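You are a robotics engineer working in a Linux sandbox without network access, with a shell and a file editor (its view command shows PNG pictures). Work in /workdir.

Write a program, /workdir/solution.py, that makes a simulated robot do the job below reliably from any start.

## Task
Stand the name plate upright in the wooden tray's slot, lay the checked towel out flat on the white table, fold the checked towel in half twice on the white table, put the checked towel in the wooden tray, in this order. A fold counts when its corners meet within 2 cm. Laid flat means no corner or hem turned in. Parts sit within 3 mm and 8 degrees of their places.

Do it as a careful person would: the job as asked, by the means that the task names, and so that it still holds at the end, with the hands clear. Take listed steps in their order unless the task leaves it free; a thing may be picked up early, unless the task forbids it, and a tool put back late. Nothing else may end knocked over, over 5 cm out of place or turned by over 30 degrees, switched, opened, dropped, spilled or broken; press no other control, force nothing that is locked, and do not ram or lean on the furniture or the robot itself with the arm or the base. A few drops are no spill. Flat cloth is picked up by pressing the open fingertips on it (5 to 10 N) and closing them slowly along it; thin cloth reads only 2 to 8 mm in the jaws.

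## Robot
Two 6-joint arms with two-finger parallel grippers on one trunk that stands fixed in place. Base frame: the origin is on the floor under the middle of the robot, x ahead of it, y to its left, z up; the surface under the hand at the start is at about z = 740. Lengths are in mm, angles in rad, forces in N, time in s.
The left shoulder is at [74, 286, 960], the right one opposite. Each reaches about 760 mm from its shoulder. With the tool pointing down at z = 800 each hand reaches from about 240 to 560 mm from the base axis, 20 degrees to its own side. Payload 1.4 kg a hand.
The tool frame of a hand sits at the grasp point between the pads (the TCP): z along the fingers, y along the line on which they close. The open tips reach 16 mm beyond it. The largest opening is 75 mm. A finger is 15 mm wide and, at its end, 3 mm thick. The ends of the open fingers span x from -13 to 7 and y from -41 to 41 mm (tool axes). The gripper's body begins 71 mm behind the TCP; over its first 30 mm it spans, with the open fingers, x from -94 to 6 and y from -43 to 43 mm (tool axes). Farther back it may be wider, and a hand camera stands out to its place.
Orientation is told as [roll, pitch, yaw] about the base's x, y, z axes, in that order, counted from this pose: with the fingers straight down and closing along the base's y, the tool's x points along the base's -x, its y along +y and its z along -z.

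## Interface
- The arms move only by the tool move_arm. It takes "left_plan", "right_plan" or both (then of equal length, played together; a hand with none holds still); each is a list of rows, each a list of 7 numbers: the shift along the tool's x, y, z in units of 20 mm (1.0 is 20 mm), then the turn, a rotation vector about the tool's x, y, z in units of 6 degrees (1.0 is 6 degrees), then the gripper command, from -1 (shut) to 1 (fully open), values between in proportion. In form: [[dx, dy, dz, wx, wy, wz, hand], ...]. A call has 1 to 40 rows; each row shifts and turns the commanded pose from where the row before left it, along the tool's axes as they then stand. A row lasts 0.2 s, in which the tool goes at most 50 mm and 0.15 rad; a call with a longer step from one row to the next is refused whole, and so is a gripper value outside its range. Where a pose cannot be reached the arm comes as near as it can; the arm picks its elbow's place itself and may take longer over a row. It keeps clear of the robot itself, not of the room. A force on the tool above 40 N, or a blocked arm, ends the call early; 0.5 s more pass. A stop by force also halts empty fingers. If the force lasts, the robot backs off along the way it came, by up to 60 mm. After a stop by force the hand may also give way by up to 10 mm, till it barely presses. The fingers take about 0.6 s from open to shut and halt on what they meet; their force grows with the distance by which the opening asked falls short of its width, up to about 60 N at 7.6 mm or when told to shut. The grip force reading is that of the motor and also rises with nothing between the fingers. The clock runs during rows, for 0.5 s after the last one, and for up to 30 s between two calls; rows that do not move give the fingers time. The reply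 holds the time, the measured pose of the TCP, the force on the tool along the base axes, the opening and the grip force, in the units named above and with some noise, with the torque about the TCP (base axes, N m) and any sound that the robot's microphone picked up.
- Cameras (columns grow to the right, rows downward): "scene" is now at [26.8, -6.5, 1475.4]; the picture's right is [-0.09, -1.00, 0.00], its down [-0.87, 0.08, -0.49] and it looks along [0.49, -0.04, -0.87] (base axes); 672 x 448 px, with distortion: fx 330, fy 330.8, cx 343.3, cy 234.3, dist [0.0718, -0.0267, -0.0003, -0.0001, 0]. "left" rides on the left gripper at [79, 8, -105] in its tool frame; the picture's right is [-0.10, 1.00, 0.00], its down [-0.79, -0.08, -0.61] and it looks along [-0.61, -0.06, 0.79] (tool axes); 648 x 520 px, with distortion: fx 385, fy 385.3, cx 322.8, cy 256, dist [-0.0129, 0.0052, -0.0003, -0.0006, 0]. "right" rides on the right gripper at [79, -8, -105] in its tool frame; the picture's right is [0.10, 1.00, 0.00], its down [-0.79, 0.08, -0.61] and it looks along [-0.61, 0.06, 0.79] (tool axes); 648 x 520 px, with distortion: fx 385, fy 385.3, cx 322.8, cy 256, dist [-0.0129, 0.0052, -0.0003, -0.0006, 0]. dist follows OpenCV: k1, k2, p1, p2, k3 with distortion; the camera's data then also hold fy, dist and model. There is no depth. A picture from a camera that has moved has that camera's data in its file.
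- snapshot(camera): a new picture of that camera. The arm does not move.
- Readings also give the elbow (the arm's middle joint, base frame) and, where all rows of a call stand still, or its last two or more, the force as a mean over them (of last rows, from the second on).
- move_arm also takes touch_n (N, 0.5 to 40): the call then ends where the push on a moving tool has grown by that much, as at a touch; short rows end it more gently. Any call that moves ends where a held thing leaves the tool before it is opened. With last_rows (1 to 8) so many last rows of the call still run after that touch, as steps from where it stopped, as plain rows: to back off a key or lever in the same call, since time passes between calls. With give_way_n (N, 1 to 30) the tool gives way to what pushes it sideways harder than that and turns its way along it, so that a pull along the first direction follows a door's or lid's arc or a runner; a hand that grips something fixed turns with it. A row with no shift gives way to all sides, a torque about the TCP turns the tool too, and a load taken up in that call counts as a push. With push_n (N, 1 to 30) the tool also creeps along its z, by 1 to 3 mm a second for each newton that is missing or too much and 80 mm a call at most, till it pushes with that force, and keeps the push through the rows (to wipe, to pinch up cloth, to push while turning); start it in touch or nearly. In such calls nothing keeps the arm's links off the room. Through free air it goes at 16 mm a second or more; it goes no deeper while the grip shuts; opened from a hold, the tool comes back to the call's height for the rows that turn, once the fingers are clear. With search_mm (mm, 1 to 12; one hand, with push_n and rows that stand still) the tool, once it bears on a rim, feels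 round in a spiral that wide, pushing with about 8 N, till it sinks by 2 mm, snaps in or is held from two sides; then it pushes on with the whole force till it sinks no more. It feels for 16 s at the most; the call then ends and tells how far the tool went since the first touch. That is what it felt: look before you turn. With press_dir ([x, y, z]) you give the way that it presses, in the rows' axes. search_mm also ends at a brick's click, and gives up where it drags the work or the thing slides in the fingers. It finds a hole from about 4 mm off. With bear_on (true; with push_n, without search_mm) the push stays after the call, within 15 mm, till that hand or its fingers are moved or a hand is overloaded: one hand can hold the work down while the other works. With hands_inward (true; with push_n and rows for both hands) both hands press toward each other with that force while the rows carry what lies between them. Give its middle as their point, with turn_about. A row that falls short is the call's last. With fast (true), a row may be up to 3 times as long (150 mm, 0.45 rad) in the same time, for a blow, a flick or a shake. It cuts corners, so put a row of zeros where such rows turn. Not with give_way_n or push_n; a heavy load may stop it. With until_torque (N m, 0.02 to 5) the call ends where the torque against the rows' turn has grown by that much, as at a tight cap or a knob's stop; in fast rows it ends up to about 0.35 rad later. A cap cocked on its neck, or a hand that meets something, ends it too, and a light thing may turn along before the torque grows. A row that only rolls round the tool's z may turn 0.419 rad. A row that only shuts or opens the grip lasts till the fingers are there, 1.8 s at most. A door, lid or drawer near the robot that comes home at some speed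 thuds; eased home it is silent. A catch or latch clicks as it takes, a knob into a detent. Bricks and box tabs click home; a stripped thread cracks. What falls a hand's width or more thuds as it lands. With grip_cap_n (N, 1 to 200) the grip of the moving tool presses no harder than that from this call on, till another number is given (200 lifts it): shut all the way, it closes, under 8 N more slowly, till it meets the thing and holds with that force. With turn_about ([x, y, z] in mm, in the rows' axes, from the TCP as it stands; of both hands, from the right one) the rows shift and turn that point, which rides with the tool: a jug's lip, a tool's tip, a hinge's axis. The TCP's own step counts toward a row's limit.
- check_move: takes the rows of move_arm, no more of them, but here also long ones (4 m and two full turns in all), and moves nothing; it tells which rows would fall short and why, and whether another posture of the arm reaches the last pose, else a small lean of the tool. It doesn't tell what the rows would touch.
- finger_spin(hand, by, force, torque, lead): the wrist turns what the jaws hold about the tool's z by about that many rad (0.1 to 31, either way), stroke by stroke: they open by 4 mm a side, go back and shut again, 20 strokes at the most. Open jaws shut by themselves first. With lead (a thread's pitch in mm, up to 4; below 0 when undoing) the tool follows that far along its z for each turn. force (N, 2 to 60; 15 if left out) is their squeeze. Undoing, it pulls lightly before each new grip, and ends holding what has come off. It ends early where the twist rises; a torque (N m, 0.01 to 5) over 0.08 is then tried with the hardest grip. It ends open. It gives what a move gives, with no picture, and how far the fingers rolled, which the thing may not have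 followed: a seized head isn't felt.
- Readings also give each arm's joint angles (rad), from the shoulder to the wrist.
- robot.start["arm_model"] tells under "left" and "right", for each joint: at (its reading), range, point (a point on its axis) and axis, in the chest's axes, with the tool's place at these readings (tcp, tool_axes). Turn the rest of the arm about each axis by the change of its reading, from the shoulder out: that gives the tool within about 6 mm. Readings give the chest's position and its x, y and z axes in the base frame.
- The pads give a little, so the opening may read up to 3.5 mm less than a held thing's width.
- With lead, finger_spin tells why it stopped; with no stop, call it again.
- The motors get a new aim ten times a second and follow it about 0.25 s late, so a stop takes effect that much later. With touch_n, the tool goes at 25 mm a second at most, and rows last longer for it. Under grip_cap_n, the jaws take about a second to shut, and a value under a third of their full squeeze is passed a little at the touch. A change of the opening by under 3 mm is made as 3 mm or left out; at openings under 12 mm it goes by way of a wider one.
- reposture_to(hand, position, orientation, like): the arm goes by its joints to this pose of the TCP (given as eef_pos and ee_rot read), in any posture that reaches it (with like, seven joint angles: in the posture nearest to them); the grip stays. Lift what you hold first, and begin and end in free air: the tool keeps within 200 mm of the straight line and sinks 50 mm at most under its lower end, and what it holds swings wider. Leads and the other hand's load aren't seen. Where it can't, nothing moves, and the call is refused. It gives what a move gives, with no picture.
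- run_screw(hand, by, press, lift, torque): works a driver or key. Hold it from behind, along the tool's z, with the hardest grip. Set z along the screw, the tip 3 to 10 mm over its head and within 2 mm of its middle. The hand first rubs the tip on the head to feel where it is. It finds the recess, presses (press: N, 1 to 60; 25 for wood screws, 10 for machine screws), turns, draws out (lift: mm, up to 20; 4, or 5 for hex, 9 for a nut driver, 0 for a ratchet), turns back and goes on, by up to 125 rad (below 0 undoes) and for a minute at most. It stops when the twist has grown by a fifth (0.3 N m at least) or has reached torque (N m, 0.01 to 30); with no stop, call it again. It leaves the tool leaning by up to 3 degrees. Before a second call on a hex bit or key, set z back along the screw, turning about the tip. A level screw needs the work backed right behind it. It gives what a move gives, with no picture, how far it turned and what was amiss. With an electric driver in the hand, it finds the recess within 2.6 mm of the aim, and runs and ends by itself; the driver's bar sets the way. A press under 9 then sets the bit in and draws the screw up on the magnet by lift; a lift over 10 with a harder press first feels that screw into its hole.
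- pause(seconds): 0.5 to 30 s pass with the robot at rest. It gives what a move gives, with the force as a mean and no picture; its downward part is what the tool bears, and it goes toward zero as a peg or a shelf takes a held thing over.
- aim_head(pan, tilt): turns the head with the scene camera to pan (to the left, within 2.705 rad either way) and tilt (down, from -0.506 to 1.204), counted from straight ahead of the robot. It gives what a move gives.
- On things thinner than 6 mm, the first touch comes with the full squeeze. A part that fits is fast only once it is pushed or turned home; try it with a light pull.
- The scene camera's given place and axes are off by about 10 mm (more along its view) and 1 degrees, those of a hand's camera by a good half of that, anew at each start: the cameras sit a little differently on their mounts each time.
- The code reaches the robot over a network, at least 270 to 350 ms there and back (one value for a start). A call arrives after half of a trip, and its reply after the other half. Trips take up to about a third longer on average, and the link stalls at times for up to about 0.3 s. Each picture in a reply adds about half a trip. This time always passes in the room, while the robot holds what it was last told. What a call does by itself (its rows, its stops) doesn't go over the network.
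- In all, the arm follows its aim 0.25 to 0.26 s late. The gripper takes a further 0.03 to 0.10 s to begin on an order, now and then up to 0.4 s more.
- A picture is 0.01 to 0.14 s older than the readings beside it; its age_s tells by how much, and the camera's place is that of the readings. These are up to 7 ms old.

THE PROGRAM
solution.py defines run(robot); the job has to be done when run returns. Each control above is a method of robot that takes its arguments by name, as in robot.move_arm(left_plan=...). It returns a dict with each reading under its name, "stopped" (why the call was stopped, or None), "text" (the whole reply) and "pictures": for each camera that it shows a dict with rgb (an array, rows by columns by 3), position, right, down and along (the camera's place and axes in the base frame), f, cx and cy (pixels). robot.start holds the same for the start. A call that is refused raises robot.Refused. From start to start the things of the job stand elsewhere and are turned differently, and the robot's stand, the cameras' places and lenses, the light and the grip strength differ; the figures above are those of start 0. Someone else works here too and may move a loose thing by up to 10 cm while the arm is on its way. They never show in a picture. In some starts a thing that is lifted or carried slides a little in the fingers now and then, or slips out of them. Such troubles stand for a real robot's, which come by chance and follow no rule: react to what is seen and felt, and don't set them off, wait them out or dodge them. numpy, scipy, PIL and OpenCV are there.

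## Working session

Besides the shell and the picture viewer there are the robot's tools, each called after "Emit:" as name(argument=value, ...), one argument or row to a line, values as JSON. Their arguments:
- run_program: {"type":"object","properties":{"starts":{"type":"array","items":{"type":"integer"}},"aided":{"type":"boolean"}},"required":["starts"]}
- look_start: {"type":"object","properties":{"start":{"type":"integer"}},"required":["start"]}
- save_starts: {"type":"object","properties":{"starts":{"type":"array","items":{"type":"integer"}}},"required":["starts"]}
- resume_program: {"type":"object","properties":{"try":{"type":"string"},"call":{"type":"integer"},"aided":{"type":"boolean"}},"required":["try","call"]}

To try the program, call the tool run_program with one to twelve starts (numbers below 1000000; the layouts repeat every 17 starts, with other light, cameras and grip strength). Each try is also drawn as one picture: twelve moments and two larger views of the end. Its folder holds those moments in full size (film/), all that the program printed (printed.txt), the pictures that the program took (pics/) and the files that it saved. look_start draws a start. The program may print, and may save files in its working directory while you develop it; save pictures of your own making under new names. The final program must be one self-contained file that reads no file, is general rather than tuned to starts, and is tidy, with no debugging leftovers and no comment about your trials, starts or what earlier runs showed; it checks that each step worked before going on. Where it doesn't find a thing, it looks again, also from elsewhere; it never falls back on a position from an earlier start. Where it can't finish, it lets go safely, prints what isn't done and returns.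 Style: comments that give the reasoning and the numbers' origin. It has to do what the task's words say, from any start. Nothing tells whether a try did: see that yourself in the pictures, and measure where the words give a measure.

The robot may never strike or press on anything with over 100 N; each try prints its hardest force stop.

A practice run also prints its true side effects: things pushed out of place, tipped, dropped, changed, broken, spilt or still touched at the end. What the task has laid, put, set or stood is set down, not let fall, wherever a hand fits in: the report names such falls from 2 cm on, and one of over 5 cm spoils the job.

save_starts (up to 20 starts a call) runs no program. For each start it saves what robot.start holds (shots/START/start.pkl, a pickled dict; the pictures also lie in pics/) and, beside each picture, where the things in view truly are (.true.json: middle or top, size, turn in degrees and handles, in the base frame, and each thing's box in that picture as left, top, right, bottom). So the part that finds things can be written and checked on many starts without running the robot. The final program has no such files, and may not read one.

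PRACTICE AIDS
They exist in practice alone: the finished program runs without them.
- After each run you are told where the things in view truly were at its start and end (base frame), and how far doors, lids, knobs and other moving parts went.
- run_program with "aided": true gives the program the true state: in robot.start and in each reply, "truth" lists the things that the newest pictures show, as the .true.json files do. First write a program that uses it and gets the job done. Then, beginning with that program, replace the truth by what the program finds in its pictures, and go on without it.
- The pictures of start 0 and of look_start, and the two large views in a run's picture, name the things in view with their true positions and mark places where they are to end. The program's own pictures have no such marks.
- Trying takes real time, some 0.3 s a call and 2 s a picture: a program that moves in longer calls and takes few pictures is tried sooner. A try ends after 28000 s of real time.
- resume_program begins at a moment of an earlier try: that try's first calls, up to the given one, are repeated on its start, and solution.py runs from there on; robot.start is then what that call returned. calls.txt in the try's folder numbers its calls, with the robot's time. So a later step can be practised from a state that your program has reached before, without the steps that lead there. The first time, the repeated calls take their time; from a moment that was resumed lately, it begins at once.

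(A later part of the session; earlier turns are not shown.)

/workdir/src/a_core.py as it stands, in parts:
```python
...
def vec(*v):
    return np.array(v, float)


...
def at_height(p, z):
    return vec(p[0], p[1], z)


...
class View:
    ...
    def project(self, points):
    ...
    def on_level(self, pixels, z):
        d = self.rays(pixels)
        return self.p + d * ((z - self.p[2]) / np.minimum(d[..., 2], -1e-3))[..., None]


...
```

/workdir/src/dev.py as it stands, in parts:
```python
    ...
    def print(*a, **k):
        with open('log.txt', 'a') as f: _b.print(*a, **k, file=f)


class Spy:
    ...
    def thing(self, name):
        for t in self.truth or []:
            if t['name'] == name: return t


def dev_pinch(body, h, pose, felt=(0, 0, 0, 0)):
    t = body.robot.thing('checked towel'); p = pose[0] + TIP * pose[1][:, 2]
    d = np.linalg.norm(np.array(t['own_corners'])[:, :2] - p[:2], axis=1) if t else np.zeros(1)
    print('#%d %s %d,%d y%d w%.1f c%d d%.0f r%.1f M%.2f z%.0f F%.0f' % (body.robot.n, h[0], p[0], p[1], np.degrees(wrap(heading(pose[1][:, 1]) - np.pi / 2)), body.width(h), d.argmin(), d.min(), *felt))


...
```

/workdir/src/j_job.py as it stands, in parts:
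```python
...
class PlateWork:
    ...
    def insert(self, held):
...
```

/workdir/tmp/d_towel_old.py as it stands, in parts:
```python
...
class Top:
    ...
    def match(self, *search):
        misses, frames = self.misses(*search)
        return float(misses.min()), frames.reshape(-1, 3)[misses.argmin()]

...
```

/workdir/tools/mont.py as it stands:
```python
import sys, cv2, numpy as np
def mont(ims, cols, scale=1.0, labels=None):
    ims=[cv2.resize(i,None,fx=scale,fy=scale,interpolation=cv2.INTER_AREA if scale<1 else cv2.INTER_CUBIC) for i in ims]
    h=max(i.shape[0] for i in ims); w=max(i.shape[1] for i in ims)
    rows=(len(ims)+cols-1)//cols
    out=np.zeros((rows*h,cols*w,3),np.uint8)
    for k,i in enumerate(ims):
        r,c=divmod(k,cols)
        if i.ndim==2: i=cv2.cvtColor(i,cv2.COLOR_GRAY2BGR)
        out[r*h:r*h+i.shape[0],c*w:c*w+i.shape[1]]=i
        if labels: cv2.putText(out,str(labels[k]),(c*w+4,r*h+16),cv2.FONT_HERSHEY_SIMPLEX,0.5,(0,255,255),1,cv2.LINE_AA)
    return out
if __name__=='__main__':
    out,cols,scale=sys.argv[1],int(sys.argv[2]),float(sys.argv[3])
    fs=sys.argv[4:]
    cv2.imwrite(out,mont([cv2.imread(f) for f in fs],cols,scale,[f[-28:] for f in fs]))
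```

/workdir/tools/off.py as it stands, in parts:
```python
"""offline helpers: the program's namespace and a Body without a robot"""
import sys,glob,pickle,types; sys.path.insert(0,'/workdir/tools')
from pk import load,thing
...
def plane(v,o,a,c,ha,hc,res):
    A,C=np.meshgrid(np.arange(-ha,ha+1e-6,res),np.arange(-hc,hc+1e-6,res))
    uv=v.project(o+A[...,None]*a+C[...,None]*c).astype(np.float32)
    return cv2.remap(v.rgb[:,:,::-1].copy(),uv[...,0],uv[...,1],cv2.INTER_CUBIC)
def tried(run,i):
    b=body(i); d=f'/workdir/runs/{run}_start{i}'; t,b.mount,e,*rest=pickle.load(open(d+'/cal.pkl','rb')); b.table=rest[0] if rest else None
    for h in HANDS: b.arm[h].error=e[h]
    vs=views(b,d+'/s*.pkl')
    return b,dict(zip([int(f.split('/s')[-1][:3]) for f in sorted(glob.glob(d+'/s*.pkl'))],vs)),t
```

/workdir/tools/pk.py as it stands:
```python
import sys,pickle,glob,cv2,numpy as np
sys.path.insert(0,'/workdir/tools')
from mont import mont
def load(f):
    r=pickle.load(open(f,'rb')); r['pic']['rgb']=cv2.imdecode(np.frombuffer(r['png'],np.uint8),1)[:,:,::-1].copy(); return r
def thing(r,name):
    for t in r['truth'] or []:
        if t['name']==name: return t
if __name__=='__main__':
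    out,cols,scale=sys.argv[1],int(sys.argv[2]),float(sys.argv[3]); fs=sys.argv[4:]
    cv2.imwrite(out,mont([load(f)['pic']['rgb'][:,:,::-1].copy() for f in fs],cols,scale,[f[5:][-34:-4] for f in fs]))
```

Emit:
run_program(
  starts=[0,1,2,3,4,5,6,7,8,9,11,16],
  aided=true,
)

```text
start 0: the program ran to its end; ended at 274 s after 109 calls; force stops 0; side effects: none; picture: runs/040_start0/film.png
truly, at the start (base frame, mm): name plate middle [210.0, -448.0, 768.0], turned -102.0 degrees; checked towel middle [447.0, 238.0, 759.0], its own corners [[408.0, 245.0, 741.0], [339.0, 164.0, 770.0], [445.0, 144.0, 741.0], [608.0, 287.0, 741.0]], 30% lying open; white table top [480.0, -55.0, 740.0], turned -90.0 degrees; linen tray top [470.0, -420.0, 746.0], turned -90.0 degrees; wooden tray middle [461.0, -420.0, 755.0], turned -90.0 degrees
truly, at the end (base frame, mm): name plate middle [210.0, -448.0, 768.0], turned -102.0 degrees; checked towel middle [414.0, 4.0, 742.0], its own corners [[254.0, -209.0, 742.0], [538.0, -194.0, 759.0], [578.0, 218.0, 741.0], [261.0, 224.0, 741.0]], 98% lying open; white table top [480.0, -55.0, 740.0], turned -90.0 degrees; linen tray top [470.0, -420.0, 746.0], turned -90.0 degrees; wooden tray middle [461.0, -420.0, 755.0], turned -90.0 degrees
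flat 273.7

start 1: the program ran to its end; ended at 442 s after 177 calls; force stops 0; side effects: none; picture: runs/040_start1/film.png
truly, at the start (base frame, mm): name plate middle [319.0, -364.0, 768.0], turned -89.0 degrees; checked towel middle [547.0, 238.0, 759.0], its own corners [[508.0, 245.0, 741.0], [439.0, 164.0, 770.0], [545.0, 144.0, 741.0], [708.0, 287.0, 741.0]], 30% lying open; white table top [580.0, -55.0, 740.0], turned -90.0 degrees; linen tray top [570.0, -420.0, 746.0], turned -90.0 degrees; wooden tray middle [561.0, -420.0, 755.0], turned -90.0 degrees
truly, at the end (base frame, mm): name plate middle [319.0, -364.0, 768.0], turned -89.0 degrees; checked towel middle [401.0, 313.0, 744.0], its own corners [[427.0, 374.0, 741.0], [425.0, 494.0, 675.0], [490.0, 173.0, 747.0], [369.0, 68.0, 741.0]], 48% lying open; white table top [580.0, -55.0, 740.0], turned -90.0 degrees; linen tray top [570.0, -420.0, 746.0], turned -90.0 degrees; wooden tray middle [561.0, -420.0, 755.0], turned -90.0 degrees
not flat Trouble('time')

start 2: the program ran to its end; ended at 361 s after 146 calls; force stops 0; side effects: none; picture: runs/040_start2/film.png
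truly, at the start (base frame, mm): name plate middle [257.0, -493.0, 768.0], turned -78.0 degrees; checked towel middle [447.0, 238.0, 759.0], its own corners [[408.0, 245.0, 741.0], [339.0, 164.0, 770.0], [445.0, 144.0, 741.0], [608.0, 287.0, 741.0]], 30% lying open; white table top [480.0, -55.0, 740.0], turned -90.0 degrees; linen tray top [470.0, -420.0, 746.0], turned -90.0 degrees; wooden tray middle [461.0, -420.0, 755.0], turned -90.0 degrees
truly, at the end (base frame, mm): name plate middle [257.0, -493.0, 768.0], turned -78.0 degrees; checked towel middle [431.0, 3.0, 741.0], its own corners [[277.0, -217.0, 741.0], [589.0, -209.0, 746.0], [583.0, 221.0, 741.0], [272.0, 217.0, 742.0]], 98% lying open; white table top [480.0, -55.0, 740.0], turned -90.0 degrees; linen tray top [470.0, -420.0, 746.0], turned -90.0 degrees; wooden tray middle [461.0, -420.0, 755.0], turned -90.0 degrees
flat 360.0

start 3: the program ran to its end; ended at 454 s after 172 calls; force stops 0; side effects: none; picture: runs/040_start3/film.png
truly, at the start (base frame, mm): name plate middle [210.0, -361.0, 768.0], turned -75.0 degrees; checked towel middle [397.0, 238.0, 759.0], its own corners [[358.0, 245.0, 741.0], [289.0, 164.0, 770.0], [395.0, 144.0, 741.0], [558.0, 287.0, 741.0]], 30% lying open; white table top [430.0, -55.0, 740.0], turned -90.0 degrees; linen tray top [420.0, -420.0, 746.0], turned -90.0 degrees; wooden tray middle [411.0, -420.0, 755.0], turned -90.0 degrees
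truly, at the end (base frame, mm): name plate middle [210.0, -361.0, 768.0], turned -75.0 degrees; checked towel middle [355.0, -12.0, 744.0], its own corners [[456.0, 38.0, 741.0], [292.0, 201.0, 768.0], [300.0, -211.0, 744.0], [462.0, -180.0, 741.0]], 65% lying open; white table top [430.0, -55.0, 740.0], turned -90.0 degrees; linen tray top [420.0, -420.0, 746.0], turned -90.0 degrees; wooden tray middle [411.0, -420.0, 755.0], turned -90.0 degrees
not flat Trouble('time')

start 4: the program ran to its end; ended at 447 s after 167 calls; force stops 0; side effects: none; picture: runs/040_start4/film.png
truly, at the start (base frame, mm): name plate middle [249.0, -356.0, 768.0], turned -122.0 degrees; checked towel middle [447.0, 388.0, 759.0], its own corners [[408.0, 395.0, 741.0], [339.0, 314.0, 770.0], [445.0, 294.0, 741.0], [608.0, 437.0, 741.0]], 30% lying open; white table top [480.0, 95.0, 740.0], turned -90.0 degrees; linen tray top [470.0, -270.0, 746.0], turned -90.0 degrees; wooden tray middle [461.0, -270.0, 755.0], turned -90.0 degrees
truly, at the end (base frame, mm): name plate middle [249.0, -356.0, 768.0], turned -122.0 degrees; checked towel middle [496.0, 145.0, 743.0], its own corners [[287.0, -19.0, 746.0], [569.0, -97.0, 745.0], [681.0, 316.0, 741.0], [465.0, 294.0, 752.0]], 91% lying open; white table top [480.0, 95.0, 740.0], turned -90.0 degrees; linen tray top [470.0, -270.0, 746.0], turned -90.0 degrees; wooden tray middle [461.0, -270.0, 755.0], turned -90.0 degrees
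not flat Trouble('time')

start 5: the program ran to its end; ended at 470 s after 170 calls; force stops 0; side effects: none; picture: runs/040_start5/film.png
truly, at the start (base frame, mm): name plate middle [238.0, -357.0, 768.0], turned -58.0 degrees; checked towel middle [447.0, 238.0, 759.0], its own corners [[408.0, 245.0, 741.0], [339.0, 164.0, 770.0], [445.0, 144.0, 741.0], [608.0, 287.0, 741.0]], 30% lying open; white table top [480.0, -55.0, 740.0], turned -90.0 degrees; linen tray top [470.0, -420.0, 746.0], turned -90.0 degrees; wooden tray middle [461.0, -420.0, 755.0], turned -90.0 degrees
truly, at the end (base frame, mm): name plate middle [238.0, -357.0, 768.0], turned -58.0 degrees; checked towel middle [394.0, 329.0, 753.0], its own corners [[412.0, 124.0, 741.0], [335.0, 257.0, 747.0], [368.0, 434.0, 761.0], [373.0, 409.0, 741.0]], 28% lying open; white table top [480.0, -55.0, 740.0], turned -90.0 degrees; linen tray top [470.0, -420.0, 746.0], turned -90.0 degrees; wooden tray middle [461.0, -420.0, 755.0], turned -90.0 degrees
not flat Trouble('time')

start 6: the program ran to its end; ended at 442 s after 173 calls; force stops 0; side effects: none; picture: runs/040_start6/film.png
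truly, at the start (base frame, mm): name plate middle [207.0, -370.0, 768.0], turned -91.0 degrees; checked towel middle [447.0, 288.0, 759.0], its own corners [[408.0, 295.0, 741.0], [339.0, 214.0, 770.0], [445.0, 194.0, 741.0], [608.0, 337.0, 741.0]], 30% lying open; white table top [480.0, -5.0, 740.0], turned -90.0 degrees; linen tray top [470.0, -370.0, 746.0], turned -90.0 degrees; wooden tray middle [461.0, -370.0, 755.0], turned -90.0 degrees
truly, at the end (base frame, mm): name plate middle [207.0, -370.0, 768.0], turned -91.0 degrees; checked towel middle [410.0, -13.0, 742.0], its own corners [[519.0, -254.0, 741.0], [278.0, -144.0, 742.0], [299.0, 224.0, 741.0], [598.0, 170.0, 741.0]], 96% lying open; white table top [480.0, -5.0, 740.0], turned -90.0 degrees; linen tray top [470.0, -370.0, 746.0], turned -90.0 degrees; wooden tray middle [461.0, -370.0, 755.0], turned -90.0 degrees
not flat Trouble('time')

start 7: the program ran to its end; ended at 442 s after 165 calls; force stops 0; side effects: none; picture: runs/040_start7/film.png
truly, at the start (base frame, mm): name plate middle [358.0, -180.0, 768.0], turned -115.0 degrees; checked towel middle [547.0, 388.0, 759.0], its own corners [[508.0, 395.0, 741.0], [439.0, 314.0, 770.0], [545.0, 294.0, 741.0], [708.0, 437.0, 741.0]], 30% lying open; white table top [580.0, 95.0, 740.0], turned -90.0 degrees; linen tray top [570.0, -270.0, 746.0], turned -90.0 degrees; wooden tray middle [561.0, -270.0, 755.0], turned -90.0 degrees
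truly, at the end (base frame, mm): name plate middle [358.0, -180.0, 768.0], turned -115.0 degrees; checked towel middle [385.0, 75.0, 745.0], its own corners [[602.0, 153.0, 750.0], [354.0, 338.0, 741.0], [457.0, -23.0, 745.0], [356.0, -91.0, 741.0]], 63% lying open; white table top [580.0, 95.0, 740.0], turned -90.0 degrees; linen tray top [570.0, -270.0, 746.0], turned -90.0 degrees
not flat Trouble('time')

start 8: the program ran to its end; ended at 465 s after 163 calls; force stops 0; side effects: none; picture: runs/040_start8/film.png
truly, at the start (base frame, mm): name plate middle [329.0, -442.0, 768.0], turned -107.0 degrees; checked towel middle [497.0, 188.0, 759.0], its own corners [[458.0, 195.0, 741.0], [389.0, 114.0, 770.0], [495.0, 94.0, 741.0], [658.0, 237.0, 741.0]], 30% lying open; white table top [530.0, -105.0, 740.0], turned -90.0 degrees; linen tray top [520.0, -470.0, 746.0], turned -90.0 degrees; wooden tray middle [511.0, -470.0, 755.0], turned -90.0 degrees
truly, at the end (base frame, mm): name plate middle [329.0, -442.0, 768.0], turned -107.0 degrees; checked towel middle [395.0, 334.0, 741.0], its own corners [[464.0, 109.0, 754.0], [366.0, 289.0, 741.0], [419.0, 447.0, 624.0], [338.0, 364.0, 741.0]], 28% lying open; white table top [530.0, -105.0, 740.0], turned -90.0 degrees; linen tray top [520.0, -470.0, 746.0], turned -90.0 degrees; wooden tray middle [511.0, -470.0, 755.0], turned -90.0 degrees
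not flat Trouble('time')

start 9: the program ran to its end; ended at 495 s after 187 calls; force stops 0; side effects: none; picture: runs/040_start9/film.png
truly, at the start (base frame, mm): name plate middle [276.0, -302.0, 768.0], turned -74.0 degrees; checked towel middle [497.0, 288.0, 759.0], its own corners [[458.0, 295.0, 741.0], [389.0, 214.0, 770.0], [495.0, 194.0, 741.0], [658.0, 337.0, 741.0]], 30% lying open; white table top [530.0, -5.0, 740.0], turned -90.0 degrees; linen tray top [520.0, -370.0, 746.0], turned -90.0 degrees; wooden tray middle [511.0, -370.0, 755.0], turned -90.0 degrees
truly, at the end (base frame, mm): name plate middle [276.0, -302.0, 768.0], turned -74.0 degrees; checked towel middle [344.0, -10.0, 745.0], its own corners [[549.0, 42.0, 745.0], [315.0, 241.0, 750.0], [453.0, -91.0, 742.0], [301.0, -175.0, 743.0]], 56% lying open; white table top [530.0, -5.0, 740.0], turned -90.0 degrees; linen tray top [520.0, -370.0, 746.0], turned -90.0 degrees; wooden tray middle [511.0, -370.0, 755.0], turned -90.0 degrees
not flat Trouble('time')

start 11: the program ran to its end; ended at 460 s after 188 calls; force stops 0; side effects: none; picture: runs/040_start11/film.png
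truly, at the start (base frame, mm): name plate middle [181.0, -220.0, 768.0], turned -94.0 degrees; checked towel middle [397.0, 388.0, 759.0], its own corners [[358.0, 395.0, 741.0], [289.0, 314.0, 770.0], [395.0, 294.0, 741.0], [558.0, 437.0, 741.0]], 30% lying open; white table top [430.0, 95.0, 740.0], turned -90.0 degrees; linen tray top [420.0, -270.0, 746.0], turned -90.0 degrees; wooden tray middle [411.0, -270.0, 755.0], turned -90.0 degrees
truly, at the end (base frame, mm): name plate middle [181.0, -220.0, 768.0], turned -94.0 degrees; checked towel middle [421.0, 59.0, 741.0], its own corners [[266.0, -162.0, 741.0], [532.0, -108.0, 741.0], [575.0, 279.0, 741.0], [260.0, 276.0, 741.0]], 99% lying open; white table top [430.0, 95.0, 740.0], turned -90.0 degrees; linen tray top [439.0, -310.0, 746.0], turned -84.0 degrees; wooden tray middle [431.0, -310.0, 755.0], turned -84.0 degrees
not flat Trouble('time')

start 16: the program ran to its end; ended at 458 s after 179 calls; force stops 0; side effects: none; picture: runs/040_start16/film.png
truly, at the start (base frame, mm): name plate middle [251.0, -455.0, 768.0], turned -66.0 degrees; checked towel middle [447.0, 238.0, 759.0], its own corners [[408.0, 245.0, 741.0], [339.0, 164.0, 770.0], [445.0, 144.0, 741.0], [608.0, 287.0, 741.0]], 30% lying open; white table top [480.0, -55.0, 740.0], turned -90.0 degrees; linen tray top [470.0, -420.0, 746.0], turned -90.0 degrees; wooden tray middle [461.0, -420.0, 755.0], turned -90.0 degrees
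truly, at the end (base frame, mm): name plate middle [251.0, -455.0, 768.0], turned -66.0 degrees; checked towel middle [435.0, -4.0, 741.0], its own corners [[289.0, -229.0, 741.0], [597.0, -214.0, 741.0], [582.0, 218.0, 741.0], [296.0, 177.0, 741.0]], 99% lying open; white table top [480.0, -55.0, 740.0], turned -90.0 degrees; linen tray top [470.0, -420.0, 746.0], turned -90.0 degrees; wooden tray middle [461.0, -420.0, 755.0], turned -90.0 degrees
not flat Trouble('time')
```

```bash
cd /workdir; cat > tools/lg.py <<'E'
"""lg.py run starts: condensed logs"""
import sys,re
run=sys.argv[1]
for i in sys.argv[2:]:
    out=[]
    for l in open(f'runs/{run}_start{i}/log.txt'):
        l=l.rstrip()
        if 'offset' in l:
            m=re.findall(r'-?[\d.]+',l); 
            if float(m[2])<0.86 or max(abs(float(m[0])),abs(float(m[1])))>10: out.append('off(%s,%s %s)'%(m[0][:-1],m[1][:-1],m[2]))
            continue
        m=re.match(r'#(\d+) ([lr]) (\S+) y(\S+) w(\S+) c(\d) d(\d+) (.*)',l)
        if m: out.append('%s:c%s/%s w%s'%(m[2],m[6],m[7],m[5])+('!(%s y%s %s)'%(m[3],m[4],m[8]) if float(m[5])<0.5 else '')); continue
        m=re.match(r'#(\d+) t(\d+) open (\S+) (.*)',l)
        if m: out.append('\n  #%s %s %s |'%(m[1],m[3],re.sub(r'(\d\.\d)\d',r'\1',m[4]).replace('faults ','f').replace('slack ','s'))); continue
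        out.append(re.sub(r'np.float64\((\d+).0\)',r'\1',l.strip()))
    print('==',i,' '.join(out))
E
python tools/lg.py 040 0 1 2 3 4 5
```

```text
== 0 
  #49 0.3 [7, 4, 2] 0.1 1.7 0.6 1.7 f210 s13 | l:c3/23 w2.3 
  #57 0.23 [6, 5, 3] 0.7 2.0 0.6 1.3 f207 s10 | r:c0/53 w3.0 span 342 lag 15 
  #70 0.66 [42, 17] 1.8 0.7 1.4 0.2 f114 s29 | 
  #75 0.68 [47, 15, 4] 1.1 0.6 1.4 0.0 f104 s67 | insets [440, 440, 124, 14] l:c2/25 w2.3 r:c1/78 w2.3 span 314 lag 7 
  #92 0.9 [84] 0.0 0.1 1.4 0.1 f17 s9 | insets [14, 14, 244, 14] l:c3/25 w2.3 r:c0/16 w2.3 span 424 lag 11 
  #109 0.98 [88] 0.0 0.0 0.1 0.0 f0 s16 |
== 1 
  #50 0.3 [4, 3, 2] 0.6 0.8 0.6 1.6 f212 s8 | l:c1/30 w2.0 
  #62 0.32 [8, 6, 3] 0.9 1.7 2.0 1.7 f238 s9 | l:c1/57 w2.0 
  #74 0.39 [20, 8, 3] 0.6 2.0 0.6 1.4 f126 s36 | l:c1/43 w3.2 
  #86 0.48 [46] 0.1 1.7 0.6 0.6 f64 s19 | insets [14, 164, 14, 14] off(-24,8 0.93) off(-30,-30 0.00) Lost improve:1458 pinch:1320 
  #93 0.48 [46] 0.1 1.7 0.6 0.6 f65 s19 | insets [14, 164, 14, 14] off(-30,-30 0.00) Lost improve:1458 pinch:1320 
  #100 0.48 [46] 0.1 1.7 0.6 0.6 f65 s19 | insets [14, 164, 14, 14] off(-24,8 0.89) off(-30,-30 0.00) Lost improve:1458 pinch:1320 
  #107 0.48 [46] 0.1 1.7 0.6 0.6 f65 s19 | insets [14, 164, 14, 14] off(-24,8 0.86) off(-30,-30 0.00) Lost improve:1458 pinch:1320 
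  #114 0.48 [46] 0.1 1.7 0.6 0.6 f65 s19 | insets [14, 164, 14, 14] off(-24,-18 0.86) off(-30,-30 0.00) Lost improve:1458 pinch:1320 
  #121 0.48 [46] 0.1 1.7 0.6 0.6 f64 s19 | insets [14, 164, 14, 14] off(24,-22 0.84) off(-30,-30 0.00) Lost improve:1458 pinch:1320 
  #128 0.48 [46] 0.1 1.7 0.6 0.6 f65 s19 | insets [14, 164, 14, 14] off(-6,2 0.83) off(-30,-30 0.00) Lost improve:1458 pinch:1320 
  #135 0.48 [46] 0.1 1.7 0.6 0.6 f65 s19 | insets [14, 164, 14, 14] off(-18,-24 0.88) off(-30,-30 0.00) Lost improve:1458 pinch:1320 
  #142 0.48 [46] 0.1 1.7 0.6 0.6 f65 s19 | insets [14, 164, 14, 14] off(-22,-20 0.92) off(-30,-30 0.00) Lost improve:1458 pinch:1320 
  #149 0.48 [46] 0.1 1.7 0.6 0.6 f65 s19 | insets [14, 164, 14, 14] off(-26,8 0.88) off(-30,-30 0.00) Lost improve:1458 pinch:1320 
  #156 0.48 [46] 0.1 1.7 0.6 0.6 f65 s19 | insets [14, 164, 14, 14] off(-8,4 0.85) off(-30,-30 0.00) Lost improve:1458 pinch:1320 
  #163 0.48 [46] 0.1 1.7 0.6 0.6 f65 s19 | insets [14, 164, 14, 14] off(-30,-30 0.00) Lost improve:1458 pinch:1320 
  #170 0.48 [46] 0.1 1.7 0.6 0.6 f65 s19 | insets [14, 164, 14, 14] off(-24,8 0.89) off(-30,-30 0.00) Lost improve:1458 pinch:1320 
  #177 0.48 [46] 0.1 1.7 0.6 0.6 f65 s19 | Trouble run:1437 dev_state:1604 time
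== 2 
  #49 0.3 [6, 4, 2] 0.2 1.4 0.6 1.7 f209 s13 | l:c3/22 w2.1 
  #57 0.28 [6, 5, 4] 0.8 2.0 0.6 1.4 f213 s9 | r:c0/55 w2.0 span 323 lag 23 
  #68 0.72 [43, 7] 0.2 0.6 0.6 1.4 f69 s23 | 
  #73 0.77 [68] 0.9 1.4 1.4 0.0 f51 s43 | insets [64, 104, 164, 14] l:c3/58 w2.3 r:c0/70 w2.2 STOP fell short {'left': array([276., 132., 768.]), 'right': array([ 246., -115.,  764.])} time: 196.5 Lost improve:1460 lay_hem:1538 stretch:1362 carry_pair:1355 carry:1352 
  #87 0.77 [64, 3] 1.4 1.3 1.4 0.0 f59 s24 | insets [104, 284, 164, 14] l:c2/52 w0.0!(509,143 y-100 r1.3 M0.11 z2 F6) r:c1/65 w2.4 off(22,-12 0.91) l:c2/53 w0.0!(529,131 y-100 r1.6 M0.16 z3 F6) off(8,-6 0.84) l:c2/91 w0.0!(515,137 y-100 r1.4 M0.17 z3 F7) Lost improve:1458 pinch:1338 
  #112 0.78 [60, 3] 0.0 0.7 1.4 0.0 f74 s37 | insets [14, 84, 344, 14] l:c3/19 w2.2 r:c0/68 w2.1 span 354 lag 16 
  #129 0.97 [88] 0.0 0.7 0.1 0.0 f2 s11 | insets [14, 64, 14, 14] l:c2/22 w1.9 r:c1/17 w2.5 span 423 lag 14 
  #146 0.98 [88] 0.0 0.0 0.2 0.1 f0 s4 |
== 3 
  #49 0.3 [7, 3, 2] 0.0 1.4 0.6 1.7 f192 s36 | l:c3/29 w2.3 
  #57 0.23 [14, 2] 0.6 1.7 1.4 1.7 f222 s29 | r:c0/30 w3.1 span 298 lag 25 
  #68 0.59 [29, 10, 6] 0.1 2.0 0.6 1.4 f118 s48 | 
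  #73 0.66 [59, 3] 0.7 1.6 1.4 0.0 f76 s72 | insets [64, 204, 204, 14] l:c2/38 w2.0 
  #81 0.28 [12, 8, 4] 0.7 0.6 1.9 1.7 f198 s21 | r:c0/37 w3.5 span 393 lag 23 
  #93 0.45 [24, 11, 2] 0.0 1.3 0.6 1.7 f137 s24 | keep left 373.1639026999388 off(-4,18 0.96) r:c1/21 w2.3 span 399 lag 19 
  #114 0.93 [83] 0.2 0.1 1.7 0.0 f13 s14 | insets [14, 14, 244, 14] l:c2/28 w2.0 r:c1/20 w2.3 span 417 lag 12 
  #132 0.91 [84] 0.2 1.3 1.7 0.0 f14 s11 | insets [14, 304, 144, 14] l:c3/126 w2.0 r:c0/17 w2.3 STOP fell short {'left': array([364.,  61., 821.]), 'right': array([ 382., -160.,  827.])} time: 354.4 Lost improve:1460 lay_hem:1538 stretch:1362 carry_pair:1355 carry:1352 
  #147 0.65 [52, 3, 3] 0.1 1.1 1.7 1.7 f101 s65 | insets [14, 224, 440, 440] l:c1/43 w2.3 
  #155 0.22 [5, 3, 2] 0.1 1.7 0.6 1.2 f221 s17 | r:c2/37 w2.0 span 383 lag 23 
  #169 0.61 [48] 0.1 0.8 0.6 0.7 f94 s23 | Trouble run:1441 improve:1462 open_up:1504 lay_diagonal:1514 dev_state:1604 time
== 4 
  #49 0.3 [4, 3, 3] 0.8 1.1 0.6 1.7 f210 s20 | l:c3/40 w2.0 
  #61 0.37 [13, 7, 6] 0.7 1.7 1.7 0.9 f212 s11 | l:c3/49 w2.0 
  #69 0.2 [7, 4, 3] 0.2 2.0 1.6 0.6 f220 s8 | r:c0/29 w2.3 span 344 lag 17 
  #82 0.78 [39, 16, 8] 0.1 1.3 1.6 1.6 f149 s14 | 
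  #87 0.84 [67, 9] 0.0 1.6 1.8 0.2 f56 s23 | insets [14, 204, 104, 14] l:c3/68 w2.0 r:c0/17 w2.6 span 334 lag 13 
  #104 0.95 [85] 1.8 0.2 0.1 0.1 f10 s24 | insets [124, 14, 14, 14] off(2,14 0.95) l:c2/64 w0.0!(543,318 y-89 r1.0 M0.16 z2 F7) r:c1/25 w2.3 off(30,6 0.97) l:c2/62 w0.0!(571,316 y-89 r1.0 M0.24 z3 F8) off(16,10 0.87) l:c2/100 w0.0!(557,320 y-89 r0.8 M0.22 z2 F10) Lost improve:1458 pinch:1338 
  #129 0.94 [84] 1.8 0.2 0.1 0.1 f10 s19 | insets [124, 14, 14, 14] off(2,16 0.93) l:c2/42 w0.0!(626,307 y-60 r1.7 M0.16 z5 F6) r:c1/26 w2.3 off(-8,-2 0.77) Lost improve:1458 pinch:1320 
  #145 0.93 [83] 1.8 0.1 0.1 0.1 f10 s27 | insets [124, 14, 14, 14] off(2,20 0.92) l:c2/40 w0.0!(643,295 y-53 r2.1 M0.12 z6 F6) r:c1/27 w2.3 off(-10,-2 0.83) l:c2/41 w0.0!(627,291 y-53 r2.9 M0.13 z6 F7) off(-14,-6 0.80) Lost improve:1458 pinch:1320 
  #167 0.91 [79, 4] 0.1 1.4 1.8 0.1 f22 s22 | Trouble run:1437 dev_state:1604 time
== 5 
  #49 0.3 [6, 4, 2] 0.1 1.7 0.6 1.7 f215 s13 | l:c3/19 w2.3 
  #57 0.25 [7, 4, 3] 0.6 1.7 1.4 1.7 f237 s44 | r:c2/53 w3.5 span 277 lag 19 
  #68 0.29 [13, 8, 3] 0.5 1.6 1.2 1.7 f230 s52 | 
  #73 0.34 [7, 6, 4] 0.7 1.4 0.6 0.6 f160 s24 | l:c3/32 w2.3 
  #85 0.37 [17, 4, 4] 0.4 0.6 0.6 1.3 f149 s8 | l:c3/70 w2.3 
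  #97 0.45 [13, 9, 6] 0.7 1.7 2.0 0.8 f194 s24 | l:c1/14 w2.3 
  #105 0.27 [14, 3, 2] 0.2 1.7 0.6 1.4 f203 s12 | r:c3/42 w2.7 span 337 lag 15 STOP fell short {'left': array([300., 154., 758.]), 'right': array([ 295., -158.,  762.])} time: 309.2 Lost improve:1462 open_up:1504 lay_diagonal:1511 carry_pair:1355 carry:1352 
  #120 0.55 [30, 28, 3] 0.1 1.4 0.6 1.7 f108 s94 | l:c0/25 w2.0 
  #128 0.27 [8, 6, 5] 0.9 1.6 0.6 1.7 f223 s5 | r:c2/46 w3.9 span 416 lag 18 STOP fell short {'left': array([596., 193., 971.]), 'right': array([ 632., -195.,  997.])} time: 370.1 Lost improve:1462 open_up:1504 lay_diagonal:1511 carry_pair:1355 carry:1352 
  #145 0.38 [7, 5, 5] 0.6 0.6 0.6 2.0 f209 s21 | l:c0/40 w2.0 
  #157 0.44 [21, 5, 4] 0.6 2.0 1.7 0.7 f196 s7 | l:c2/31 w2.0 
  #170 0.28 [8, 4, 4] 1.0 1.4 0.6 1.9 f224 s18 | Trouble run:1437 dev_state:1604 time
```

```bash
cd /workdir; FIRST=10 python tools/seq.py tmp/a.png 040 3.6 0 1 2 3 4 5; python -c "
import cv2;print(cv2.imread('tmp/a.png').shape)"
```

```text
(870, 2760, 3)
```

```bash
cd /workdir; python tools/lg.py 040 6 7 8 9 11 16 | cut -c1-330; FIRST=10 LAST=19 python tools/seq.py tmp/a.png 040 3.5 0 2 3 4 5 6
```

```text
== 6 
  #50 0.3 [7, 4, 2] 0.1 1.7 0.6 1.7 f211 s13 | l:c3/29 w2.3 
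  #58 0.28 [15, 9, 3] 0.3 1.9 1.7 1.4 f199 s27 | r:c1/46 w3.1 span 419 lag 14 
  #71 0.41 [24, 2] 0.1 1.9 0.6 1.3 f114 s16 | keep left 378.1062641408708 off(-2,20 0.96) r:c0/19 w2.3 span 379 lag 13 
  #91 0.78 [64, 3] 0.1 0.8 1.2 2.0 f50 s69 | insets [14, 84, 440, 440] off(-12,6 0.98) l:c2/18 w0.0!(374,216 y-110 r1.2 M0.29 z2 F8) r:c1/43 w2.1 l:c2/19 w2.3 span 354 lag 4 
  #114 0.99 [88] 0.1 0.8 0.6 0.1 f2 s14 | insets [14, 84, 14, 14] off(-14,2 0.94) l:c3/69 w0.0!(548,155 y-92 r1.9 M0.11 z4 F5) r:c0/19 w2.3 off(14,4 0.95) OutOfReach improve:1458 pinch:1323 r:c2/30 w1.8 
  #141 0.97 [88] 0.1 0.8 0.2 0.1 f2 s14 | insets [14, 84, 14, 14] off(-12,6 0.96) l:c3/65 w0.0!(530,201 y-91 r1.6 M0.11 z3 F5) r:c0/20 w2.3 l:c3/60 w0.0!(552,199 y-91 r1.5 M0.24 z2 F6) off(30,4 0.92) OutOfReach improve:1458 pinch:1323 l:c1/19 w1.8 
  #173 0.96 [88] 0.1 0.8 0.6 0.1 f2 s23 | Trouble run:1437 dev_state:1604 time
== 7 
  #49 0.3 [4, 4, 2] 0.7 2.0 0.6 1.4 f225 s10 | l:c3/56 w2.1 
  #61 0.34 [17, 4] 0.5 0.7 0.6 0.6 f36 s26 | l:c3/61 w4.2 
  #74 0.4 [20, 15] 0.0 1.7 2.0 0.6 f149 s14 | l:c1/29 w2.1 
  #82 0.35 [8, 8, 4] 0.5 1.3 0.6 1.9 f175 s53 | r:c3/31 w3.0 span 324 lag 14 
  #93 0.48 [27, 3, 3] 0.5 1.4 0.6 1.7 f154 s18 | 
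  #98 0.53 [35, 3, 3] 0.8 0.6 0.6 1.7 f120 s12 | l:c1/43 w2.1 
  #110 0.53 [25, 5, 3] 0.7 0.6 1.4 1.7 f173 s11 | l:c1/22 w2.6 
  #118 0.4 [13, 4, 3] 0.5 0.6 0.6 1.4 f95 s17 | r:c3/25 w2.1 span 425 lag 20 
  #131 0.56 [37, 5, 4] 0.1 0.6 0.6 1.2 f37 s21 | keep right 368.5117004880143 off(10,-12 0.96) l:c0/42 w0.0!(535,205 y58 r-0.8 M-0.14 z2 F6) off(26,-22 0.97) l:c0/50 w0.0!(551,195 y58 r-0.8 M-0.16 z2 F9) off(-18,8 0.87) l:c0/121 w0.0!(507,225 y58 r-0.9 M-0.22 z2 F10) Lost improve:1462 open_up:1504 lay_diagonal:1531 pinch:1338 
  #158 0.63 [52, 3] 0.1 0.6 2.0 0.1 f46 s18 | insets [14, 14, 264, 14] off(-30,-30 0.00) Lost improve:1458 pinch:1320 
  #165 0.63 [52, 3] 0.1 0.6 2.0 0.1 f46 s18 | Trouble run:1437 dev_state:1604 time
== 8 
  #49 0.3 [4, 3, 2] 0.7 0.6 0.6 1.7 f210 s8 | l:c0/53 w2.7 
  #61 0.27 [9, 6, 3] 0.2 1.7 0.6 0.6 f122 s8 | l:c0/84 w2.3 
  #70 0.27 [9, 5, 2] 0.8 1.7 0.6 1.7 f189 s25 | r:c2/50 w2.7 span 330 lag 15 STOP fell short {'left': array([297., 144., 758.]), 'right': array([ 276., -165.,  761.])} time: 225.2 Lost improve:1462 open_up:1504 lay_diagonal:1511 carry_pair:1355 carry:1352 
  #87 0.49 [24, 12, 6] 0.7 1.7 2.0 1.6 f178 s32 | l:c1/43 w3.4 
  #95 0.27 [7, 5, 4] 0.5 0.6 0.6 0.8 f133 s15 | r:c3/60 w2.7 span 412 lag 18 
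  #109 0.45 [24, 5, 3] 0.3 1.7 0.6 0.6 f73 s15 | 
  #114 0.46 [30, 7, 4] 0.6 0.6 1.7 0.5 f56 s31 | l:c1/26 w3.4 
  #126 0.35 [10, 9, 7] 0.4 0.6 0.6 1.7 f89 s31 | l:c1/27 w3.0 
  #138 0.28 [14, 2] 0.6 1.7 2.0 1.7 f228 s17 | l:c1/37 w1.9 
  #150 0.27 [10, 3, 3] 0.5 1.7 1.4 0.6 f190 s12 | l:c2/39 w6.1 
  #163 0.28 [9, 4, 2] 0.9 1.4 0.8 1.7 f214 s5 | Trouble run:1437 dev_state:1604 time
== 9 
  #49 0.3 [4, 4, 2] 0.7 1.7 2.0 1.3 f244 s3 | l:c1/43 w2.7 
  #61 0.23 [6, 5, 4] 0.4 1.7 1.4 1.7 f243 s17 | l:c1/69 w3.6 
  #73 0.32 [12, 8] 0.7 0.6 0.6 1.4 f73 s18 | l:c3/27 w2.2 
  #86 0.28 [11, 11, 2] 0.2 1.7 0.6 0.7 f178 s12 | l:c1/21 w3.4 
  #94 0.2 [3, 3, 2] 0.2 2.0 1.7 1.4 f232 s5 | r:c3/24 w0.0!(390,134 y-4 r0.6 M0.00 z111 F1) r:c3/24 w0.0!(390,134 y-4 r0.3 M0.01 z109 F0) r:c3/24 w0.0!(390,134 y-4 r-0.1 M0.00 z106 F-1) Lost improve:1462 open_up:1503 pinch:1338 
  #113 0.28 [8, 4, 4] 0.2 2.0 1.7 1.4 f222 s7 | l:c0/14 w1.5 
  #121 0.23 [7, 6] 0.6 0.6 0.6 1.9 f124 s14 | r:c0/22 w2.8 span 326 lag 17 
  #135 0.44 [23, 3] 0.1 0.6 1.4 1.3 f119 s46 | 
  #140 0.5 [34, 7, 5] 0.6 0.6 1.7 1.7 f86 s47 | l:c1/30 w2.1 
  #148 0.31 [11, 3, 3] 0.7 0.6 0.6 1.4 f87 s15 | r:c3/23 w2.9 span 398 lag 12 
  #160 0.54 [37, 5, 4] 0.1 0.6 0.6 1.3 f40 s20 | keep right 337.4423493538129 l:c0/45 w0.0!(465,86 y-125 r0.6 M0.11 z3 F8) off(12,-14 0.97) l:c0/48 w0.0!(483,76 y-125 r0.6 M0.19 z3 F8) off(30,-24 0.95) l:c0/52 w0.0!(501,66 y-125 r0.9 M0.20 z3 F9) Lost improve:1462 open_up:1504 lay_diagonal:1531 pinch:1338 
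  #187 0.56 [50] 0.0 0.6 1.9 0.1 f48 s31 | Trouble run:1437 dev_state:1604 time
== 11 
  #49 0.3 [4, 4, 3] 0.2 1.7 0.6 1.7 f206 s26 | l:c3/26 w2.0 
  #57 0.25 [6, 4, 3] 0.9 1.4 1.7 2.0 f237 s17 | r:c0/21 w3.1 span 379 lag 24 
  #71 0.74 [45, 9, 8] 1.7 0.8 1.4 0.1 f101 s80 | 
  #76 0.76 [57, 19] 0.2 1.7 1.3 0.0 f80 s72 | insets [14, 344, 84, 14] l:c2/21 w2.2 r:c1/39 w2.2 span 354 lag 7 
  #94 0.97 [87] 0.0 0.6 1.0 0.1 f3 s12 | insets [14, 14, 84, 14] off(-2,-26 0.98) l:c3/22 w2.3 r:c0/34 w0.0!(304,-174 y89 r-0.4 M-0.29 z0 F13) off(-6,-28 0.98) r:c0/32 w0.0!(300,-176 y89 r-0.2 M-0.32 z-0 F16) off(-6,-28 0.99) r:c0/32 w0.0!(300,-176 y89 r0.2 M-0.46 z-0 F20) Lost improve:1458 pinch:1338 
  #119 0.97 [87] 0.0 0.1 0.9 0.1 f3 s14 | insets [14, 14, 84, 14] l:c3/23 w2.2 r:c0/16 w2.3 span 424 lag 4 
  #136 0.99 [88] 0.0 0.0 0.8 0.1 f2 s7 | insets [14, 14, 84, 14] l:c3/22 w2.2 r:c0/14 w2.1 span 424 lag 5 
  #153 0.99 [88] 0.1 0.1 0.8 0.0 f2 s7 | insets [14, 14, 84, 14] l:c3/21 w2.3 r:c0/14 w2.3 span 424 lag 4 
  #171 1.0 [88] 0.0 0.1 0.8 0.0 f2 s6 | insets [14, 14, 84, 14] l:c3/23 w2.2 r:c0/16 w2.1 span 424 lag 10 
  #188 0.99 [88] 0.1 0.0 0.8 0.0 f2 s7 | Trouble run:1437 dev_state:1604 time
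== 16 
  #49 0.3 [7, 3, 2] 0.1 1.7 0.6 1.7 f212 s13 | l:c3/44 w2.0 
  #57 0.25 [6, 5, 4] 0.5 1.4 0.6 2.0 f223 s14 | r:c0/51 w5.2 span 350 lag 25 
  #71 0.71 [42, 16] 0.3 0.6 0.6 0.4 f78 s33 | 
  #76 0.8 [69] 1.1 0.2 1.4 0.0 f47 s107 | insets [64, 14, 144, 14] off(-10,14 0.85) l:c3/29 w2.3 r:c0/21 w2.6 span 374 lag 15 
  #94 0.99 [87] 1.1 0.0 0.1 0.0 f1 s12 | insets [64, 14, 14, 14] off(-2,16 0.97) l:c2/26 w2.3 r:c1/30 w2.3 span 424 lag 4 
  #111 0.99 [87] 0.1 0.1 1.1 0.0 f1 s9 | insets [14, 14, 64, 14] off(-2,16 0.96) l:c2/27 w2.3 r:c1/28 w2.3 span 424 lag 6 
  #128 0.99 [87] 0.2 0.1 1.1 0.0 f1 s11 | insets [14, 14, 64, 14] off(-2,18 0.96) l:c2/28 w2.3 r:c1/30 w2.3 span 424 lag 7 
  #145 0.98 [87] 0.2 0.2 1.1 0.1 f1 s10 | insets [14, 14, 64, 14] off(-2,18 0.94) l:c2/24 w2.3 r:c1/31 w2.3 span 424 lag 5 
  #162 0.99 [87] 0.2 0.1 1.0 0.0 f1 s9 | insets [14, 14, 64, 14] off(-2,18 0.94) l:c2/25 w2.6 r:c1/30 w2.3 span 424 lag 4 
  #179 0.99 [87] 0.2 0.1 1.1 0.0 f1 s10 | Trouble run:1437 dev_state:1604 time
```

View /workdir/tmp/a.png

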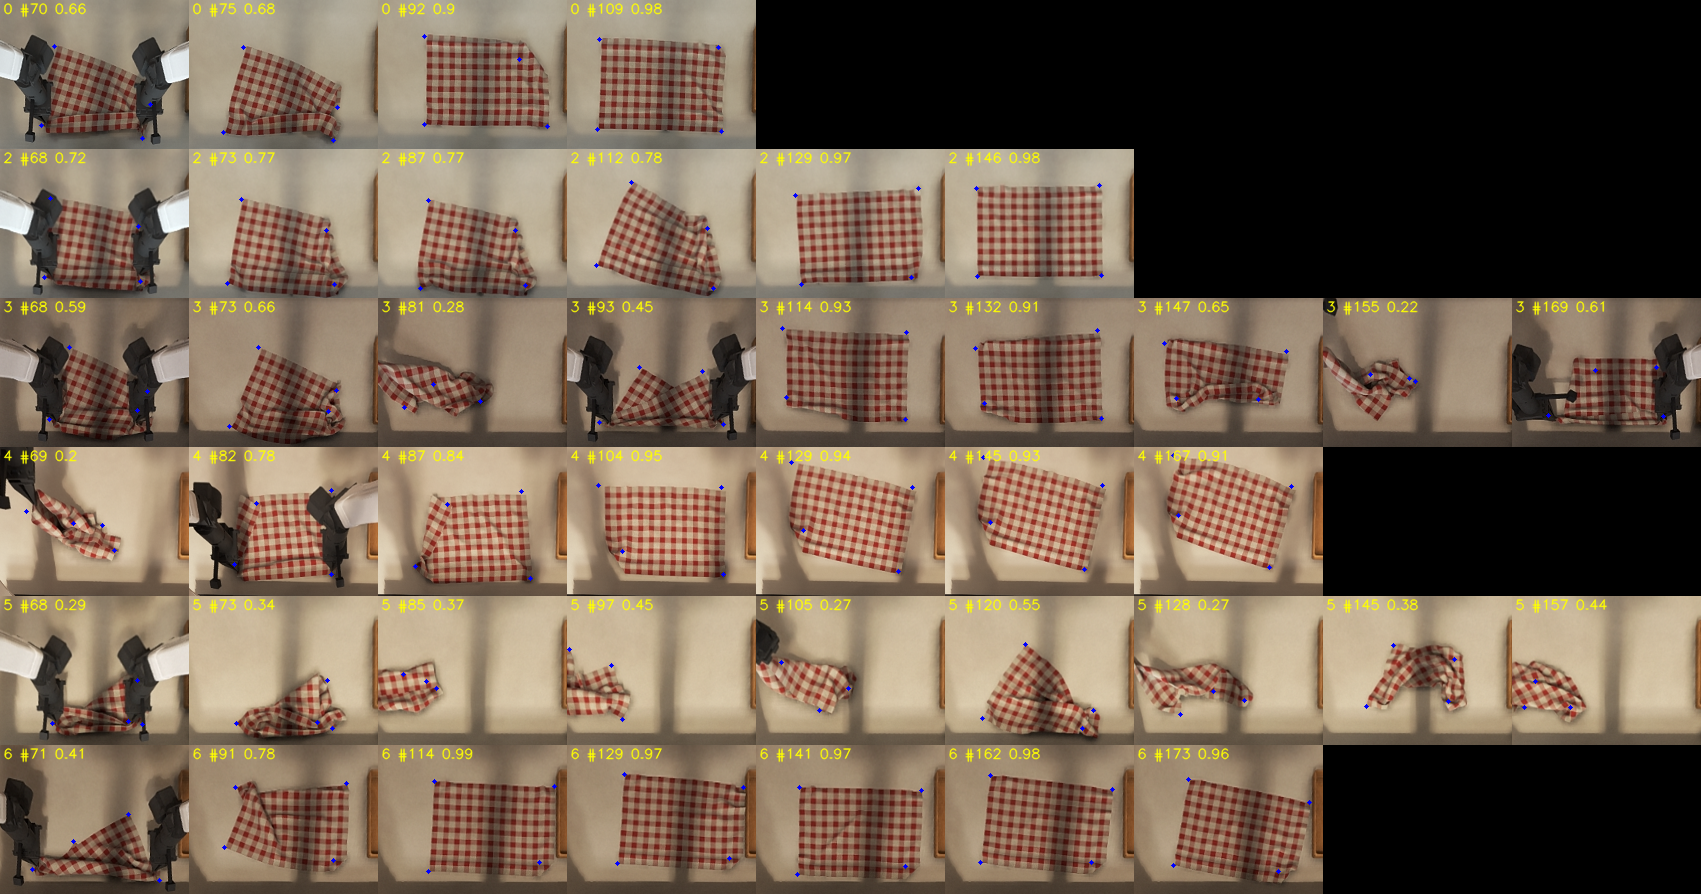

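```bash
cd /workdir; cat > tools/zoom.py <<'E'
"""zoom.py out cols run:start:call:corner ... : close-ups round a true corner"""
import sys; sys.path.insert(0,'/workdir/tools')
from off import *
out,cols=sys.argv[1],int(sys.argv[2]); ims=[]; cache={}; res=0.8; H=100
for a in sys.argv[3:]:
    run,i,k,n=a.split(':'); i=int(i); k=int(k); n=int(n)
    if (run,i) not in cache: cache[run,i]=tried(run,i)
    b,vs,t=cache[run,i]; v=vs[k]; tw=thing(v.rec,'checked towel'); tc=np.array(tw['own_corners'])
    c=at_height(tc[n]+0.08*(tc.mean(0)-tc[n]),741.5); im=plane(v,c,vec(0,-1,0),vec(-1,0,0),H,H,res)
    im=np.clip(im*(215/np.percentile(im.max(2),90)),0,255).astype(np.uint8)
    q=tc[n]; z=q[2]; q=v.on_level(v.project(q),741.5)-c; q=(int((H-q[1])/res),int((H-q[0])/res))
    cv2.circle(im,q,2,(255,0,0),-1); cv2.putText(im,'%d'%(z-741),(q[0]+4,q[1]+12),0,0.4,(255,0,0),1)
    cv2.putText(im,'%s %s'%(a,v.camera),(3,13),0,0.45,(0,0,0),1,cv2.LINE_AA); ims.append(im)
cv2.imwrite(out,mont(ims,cols))
E
python tools/zoom.py tmp/a.png 6 040:11:94:1 040:11:136:1 040:11:171:1 040:16:76:3 040:16:94:3 040:16:162:3 040:0:92:1 040:0:109:1 040:6:91:1 040:6:114:1 040:6:162:1 040:4:104:3 040:3:114:3 040:3:132:3 040:2:129:0 040:2:146:0 040:2:146:1 040:6:114:0; ls runs/040_start11/s1[0-3]*
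```

```text
runs/040_start11/s104_right.pkl
runs/040_start11/s110_right.pkl
runs/040_start11/s119_scene.pkl
runs/040_start11/s122_left.pkl
runs/040_start11/s123_right.pkl
runs/040_start11/s136_scene.pkl
runs/040_start11/s139_left.pkl
```

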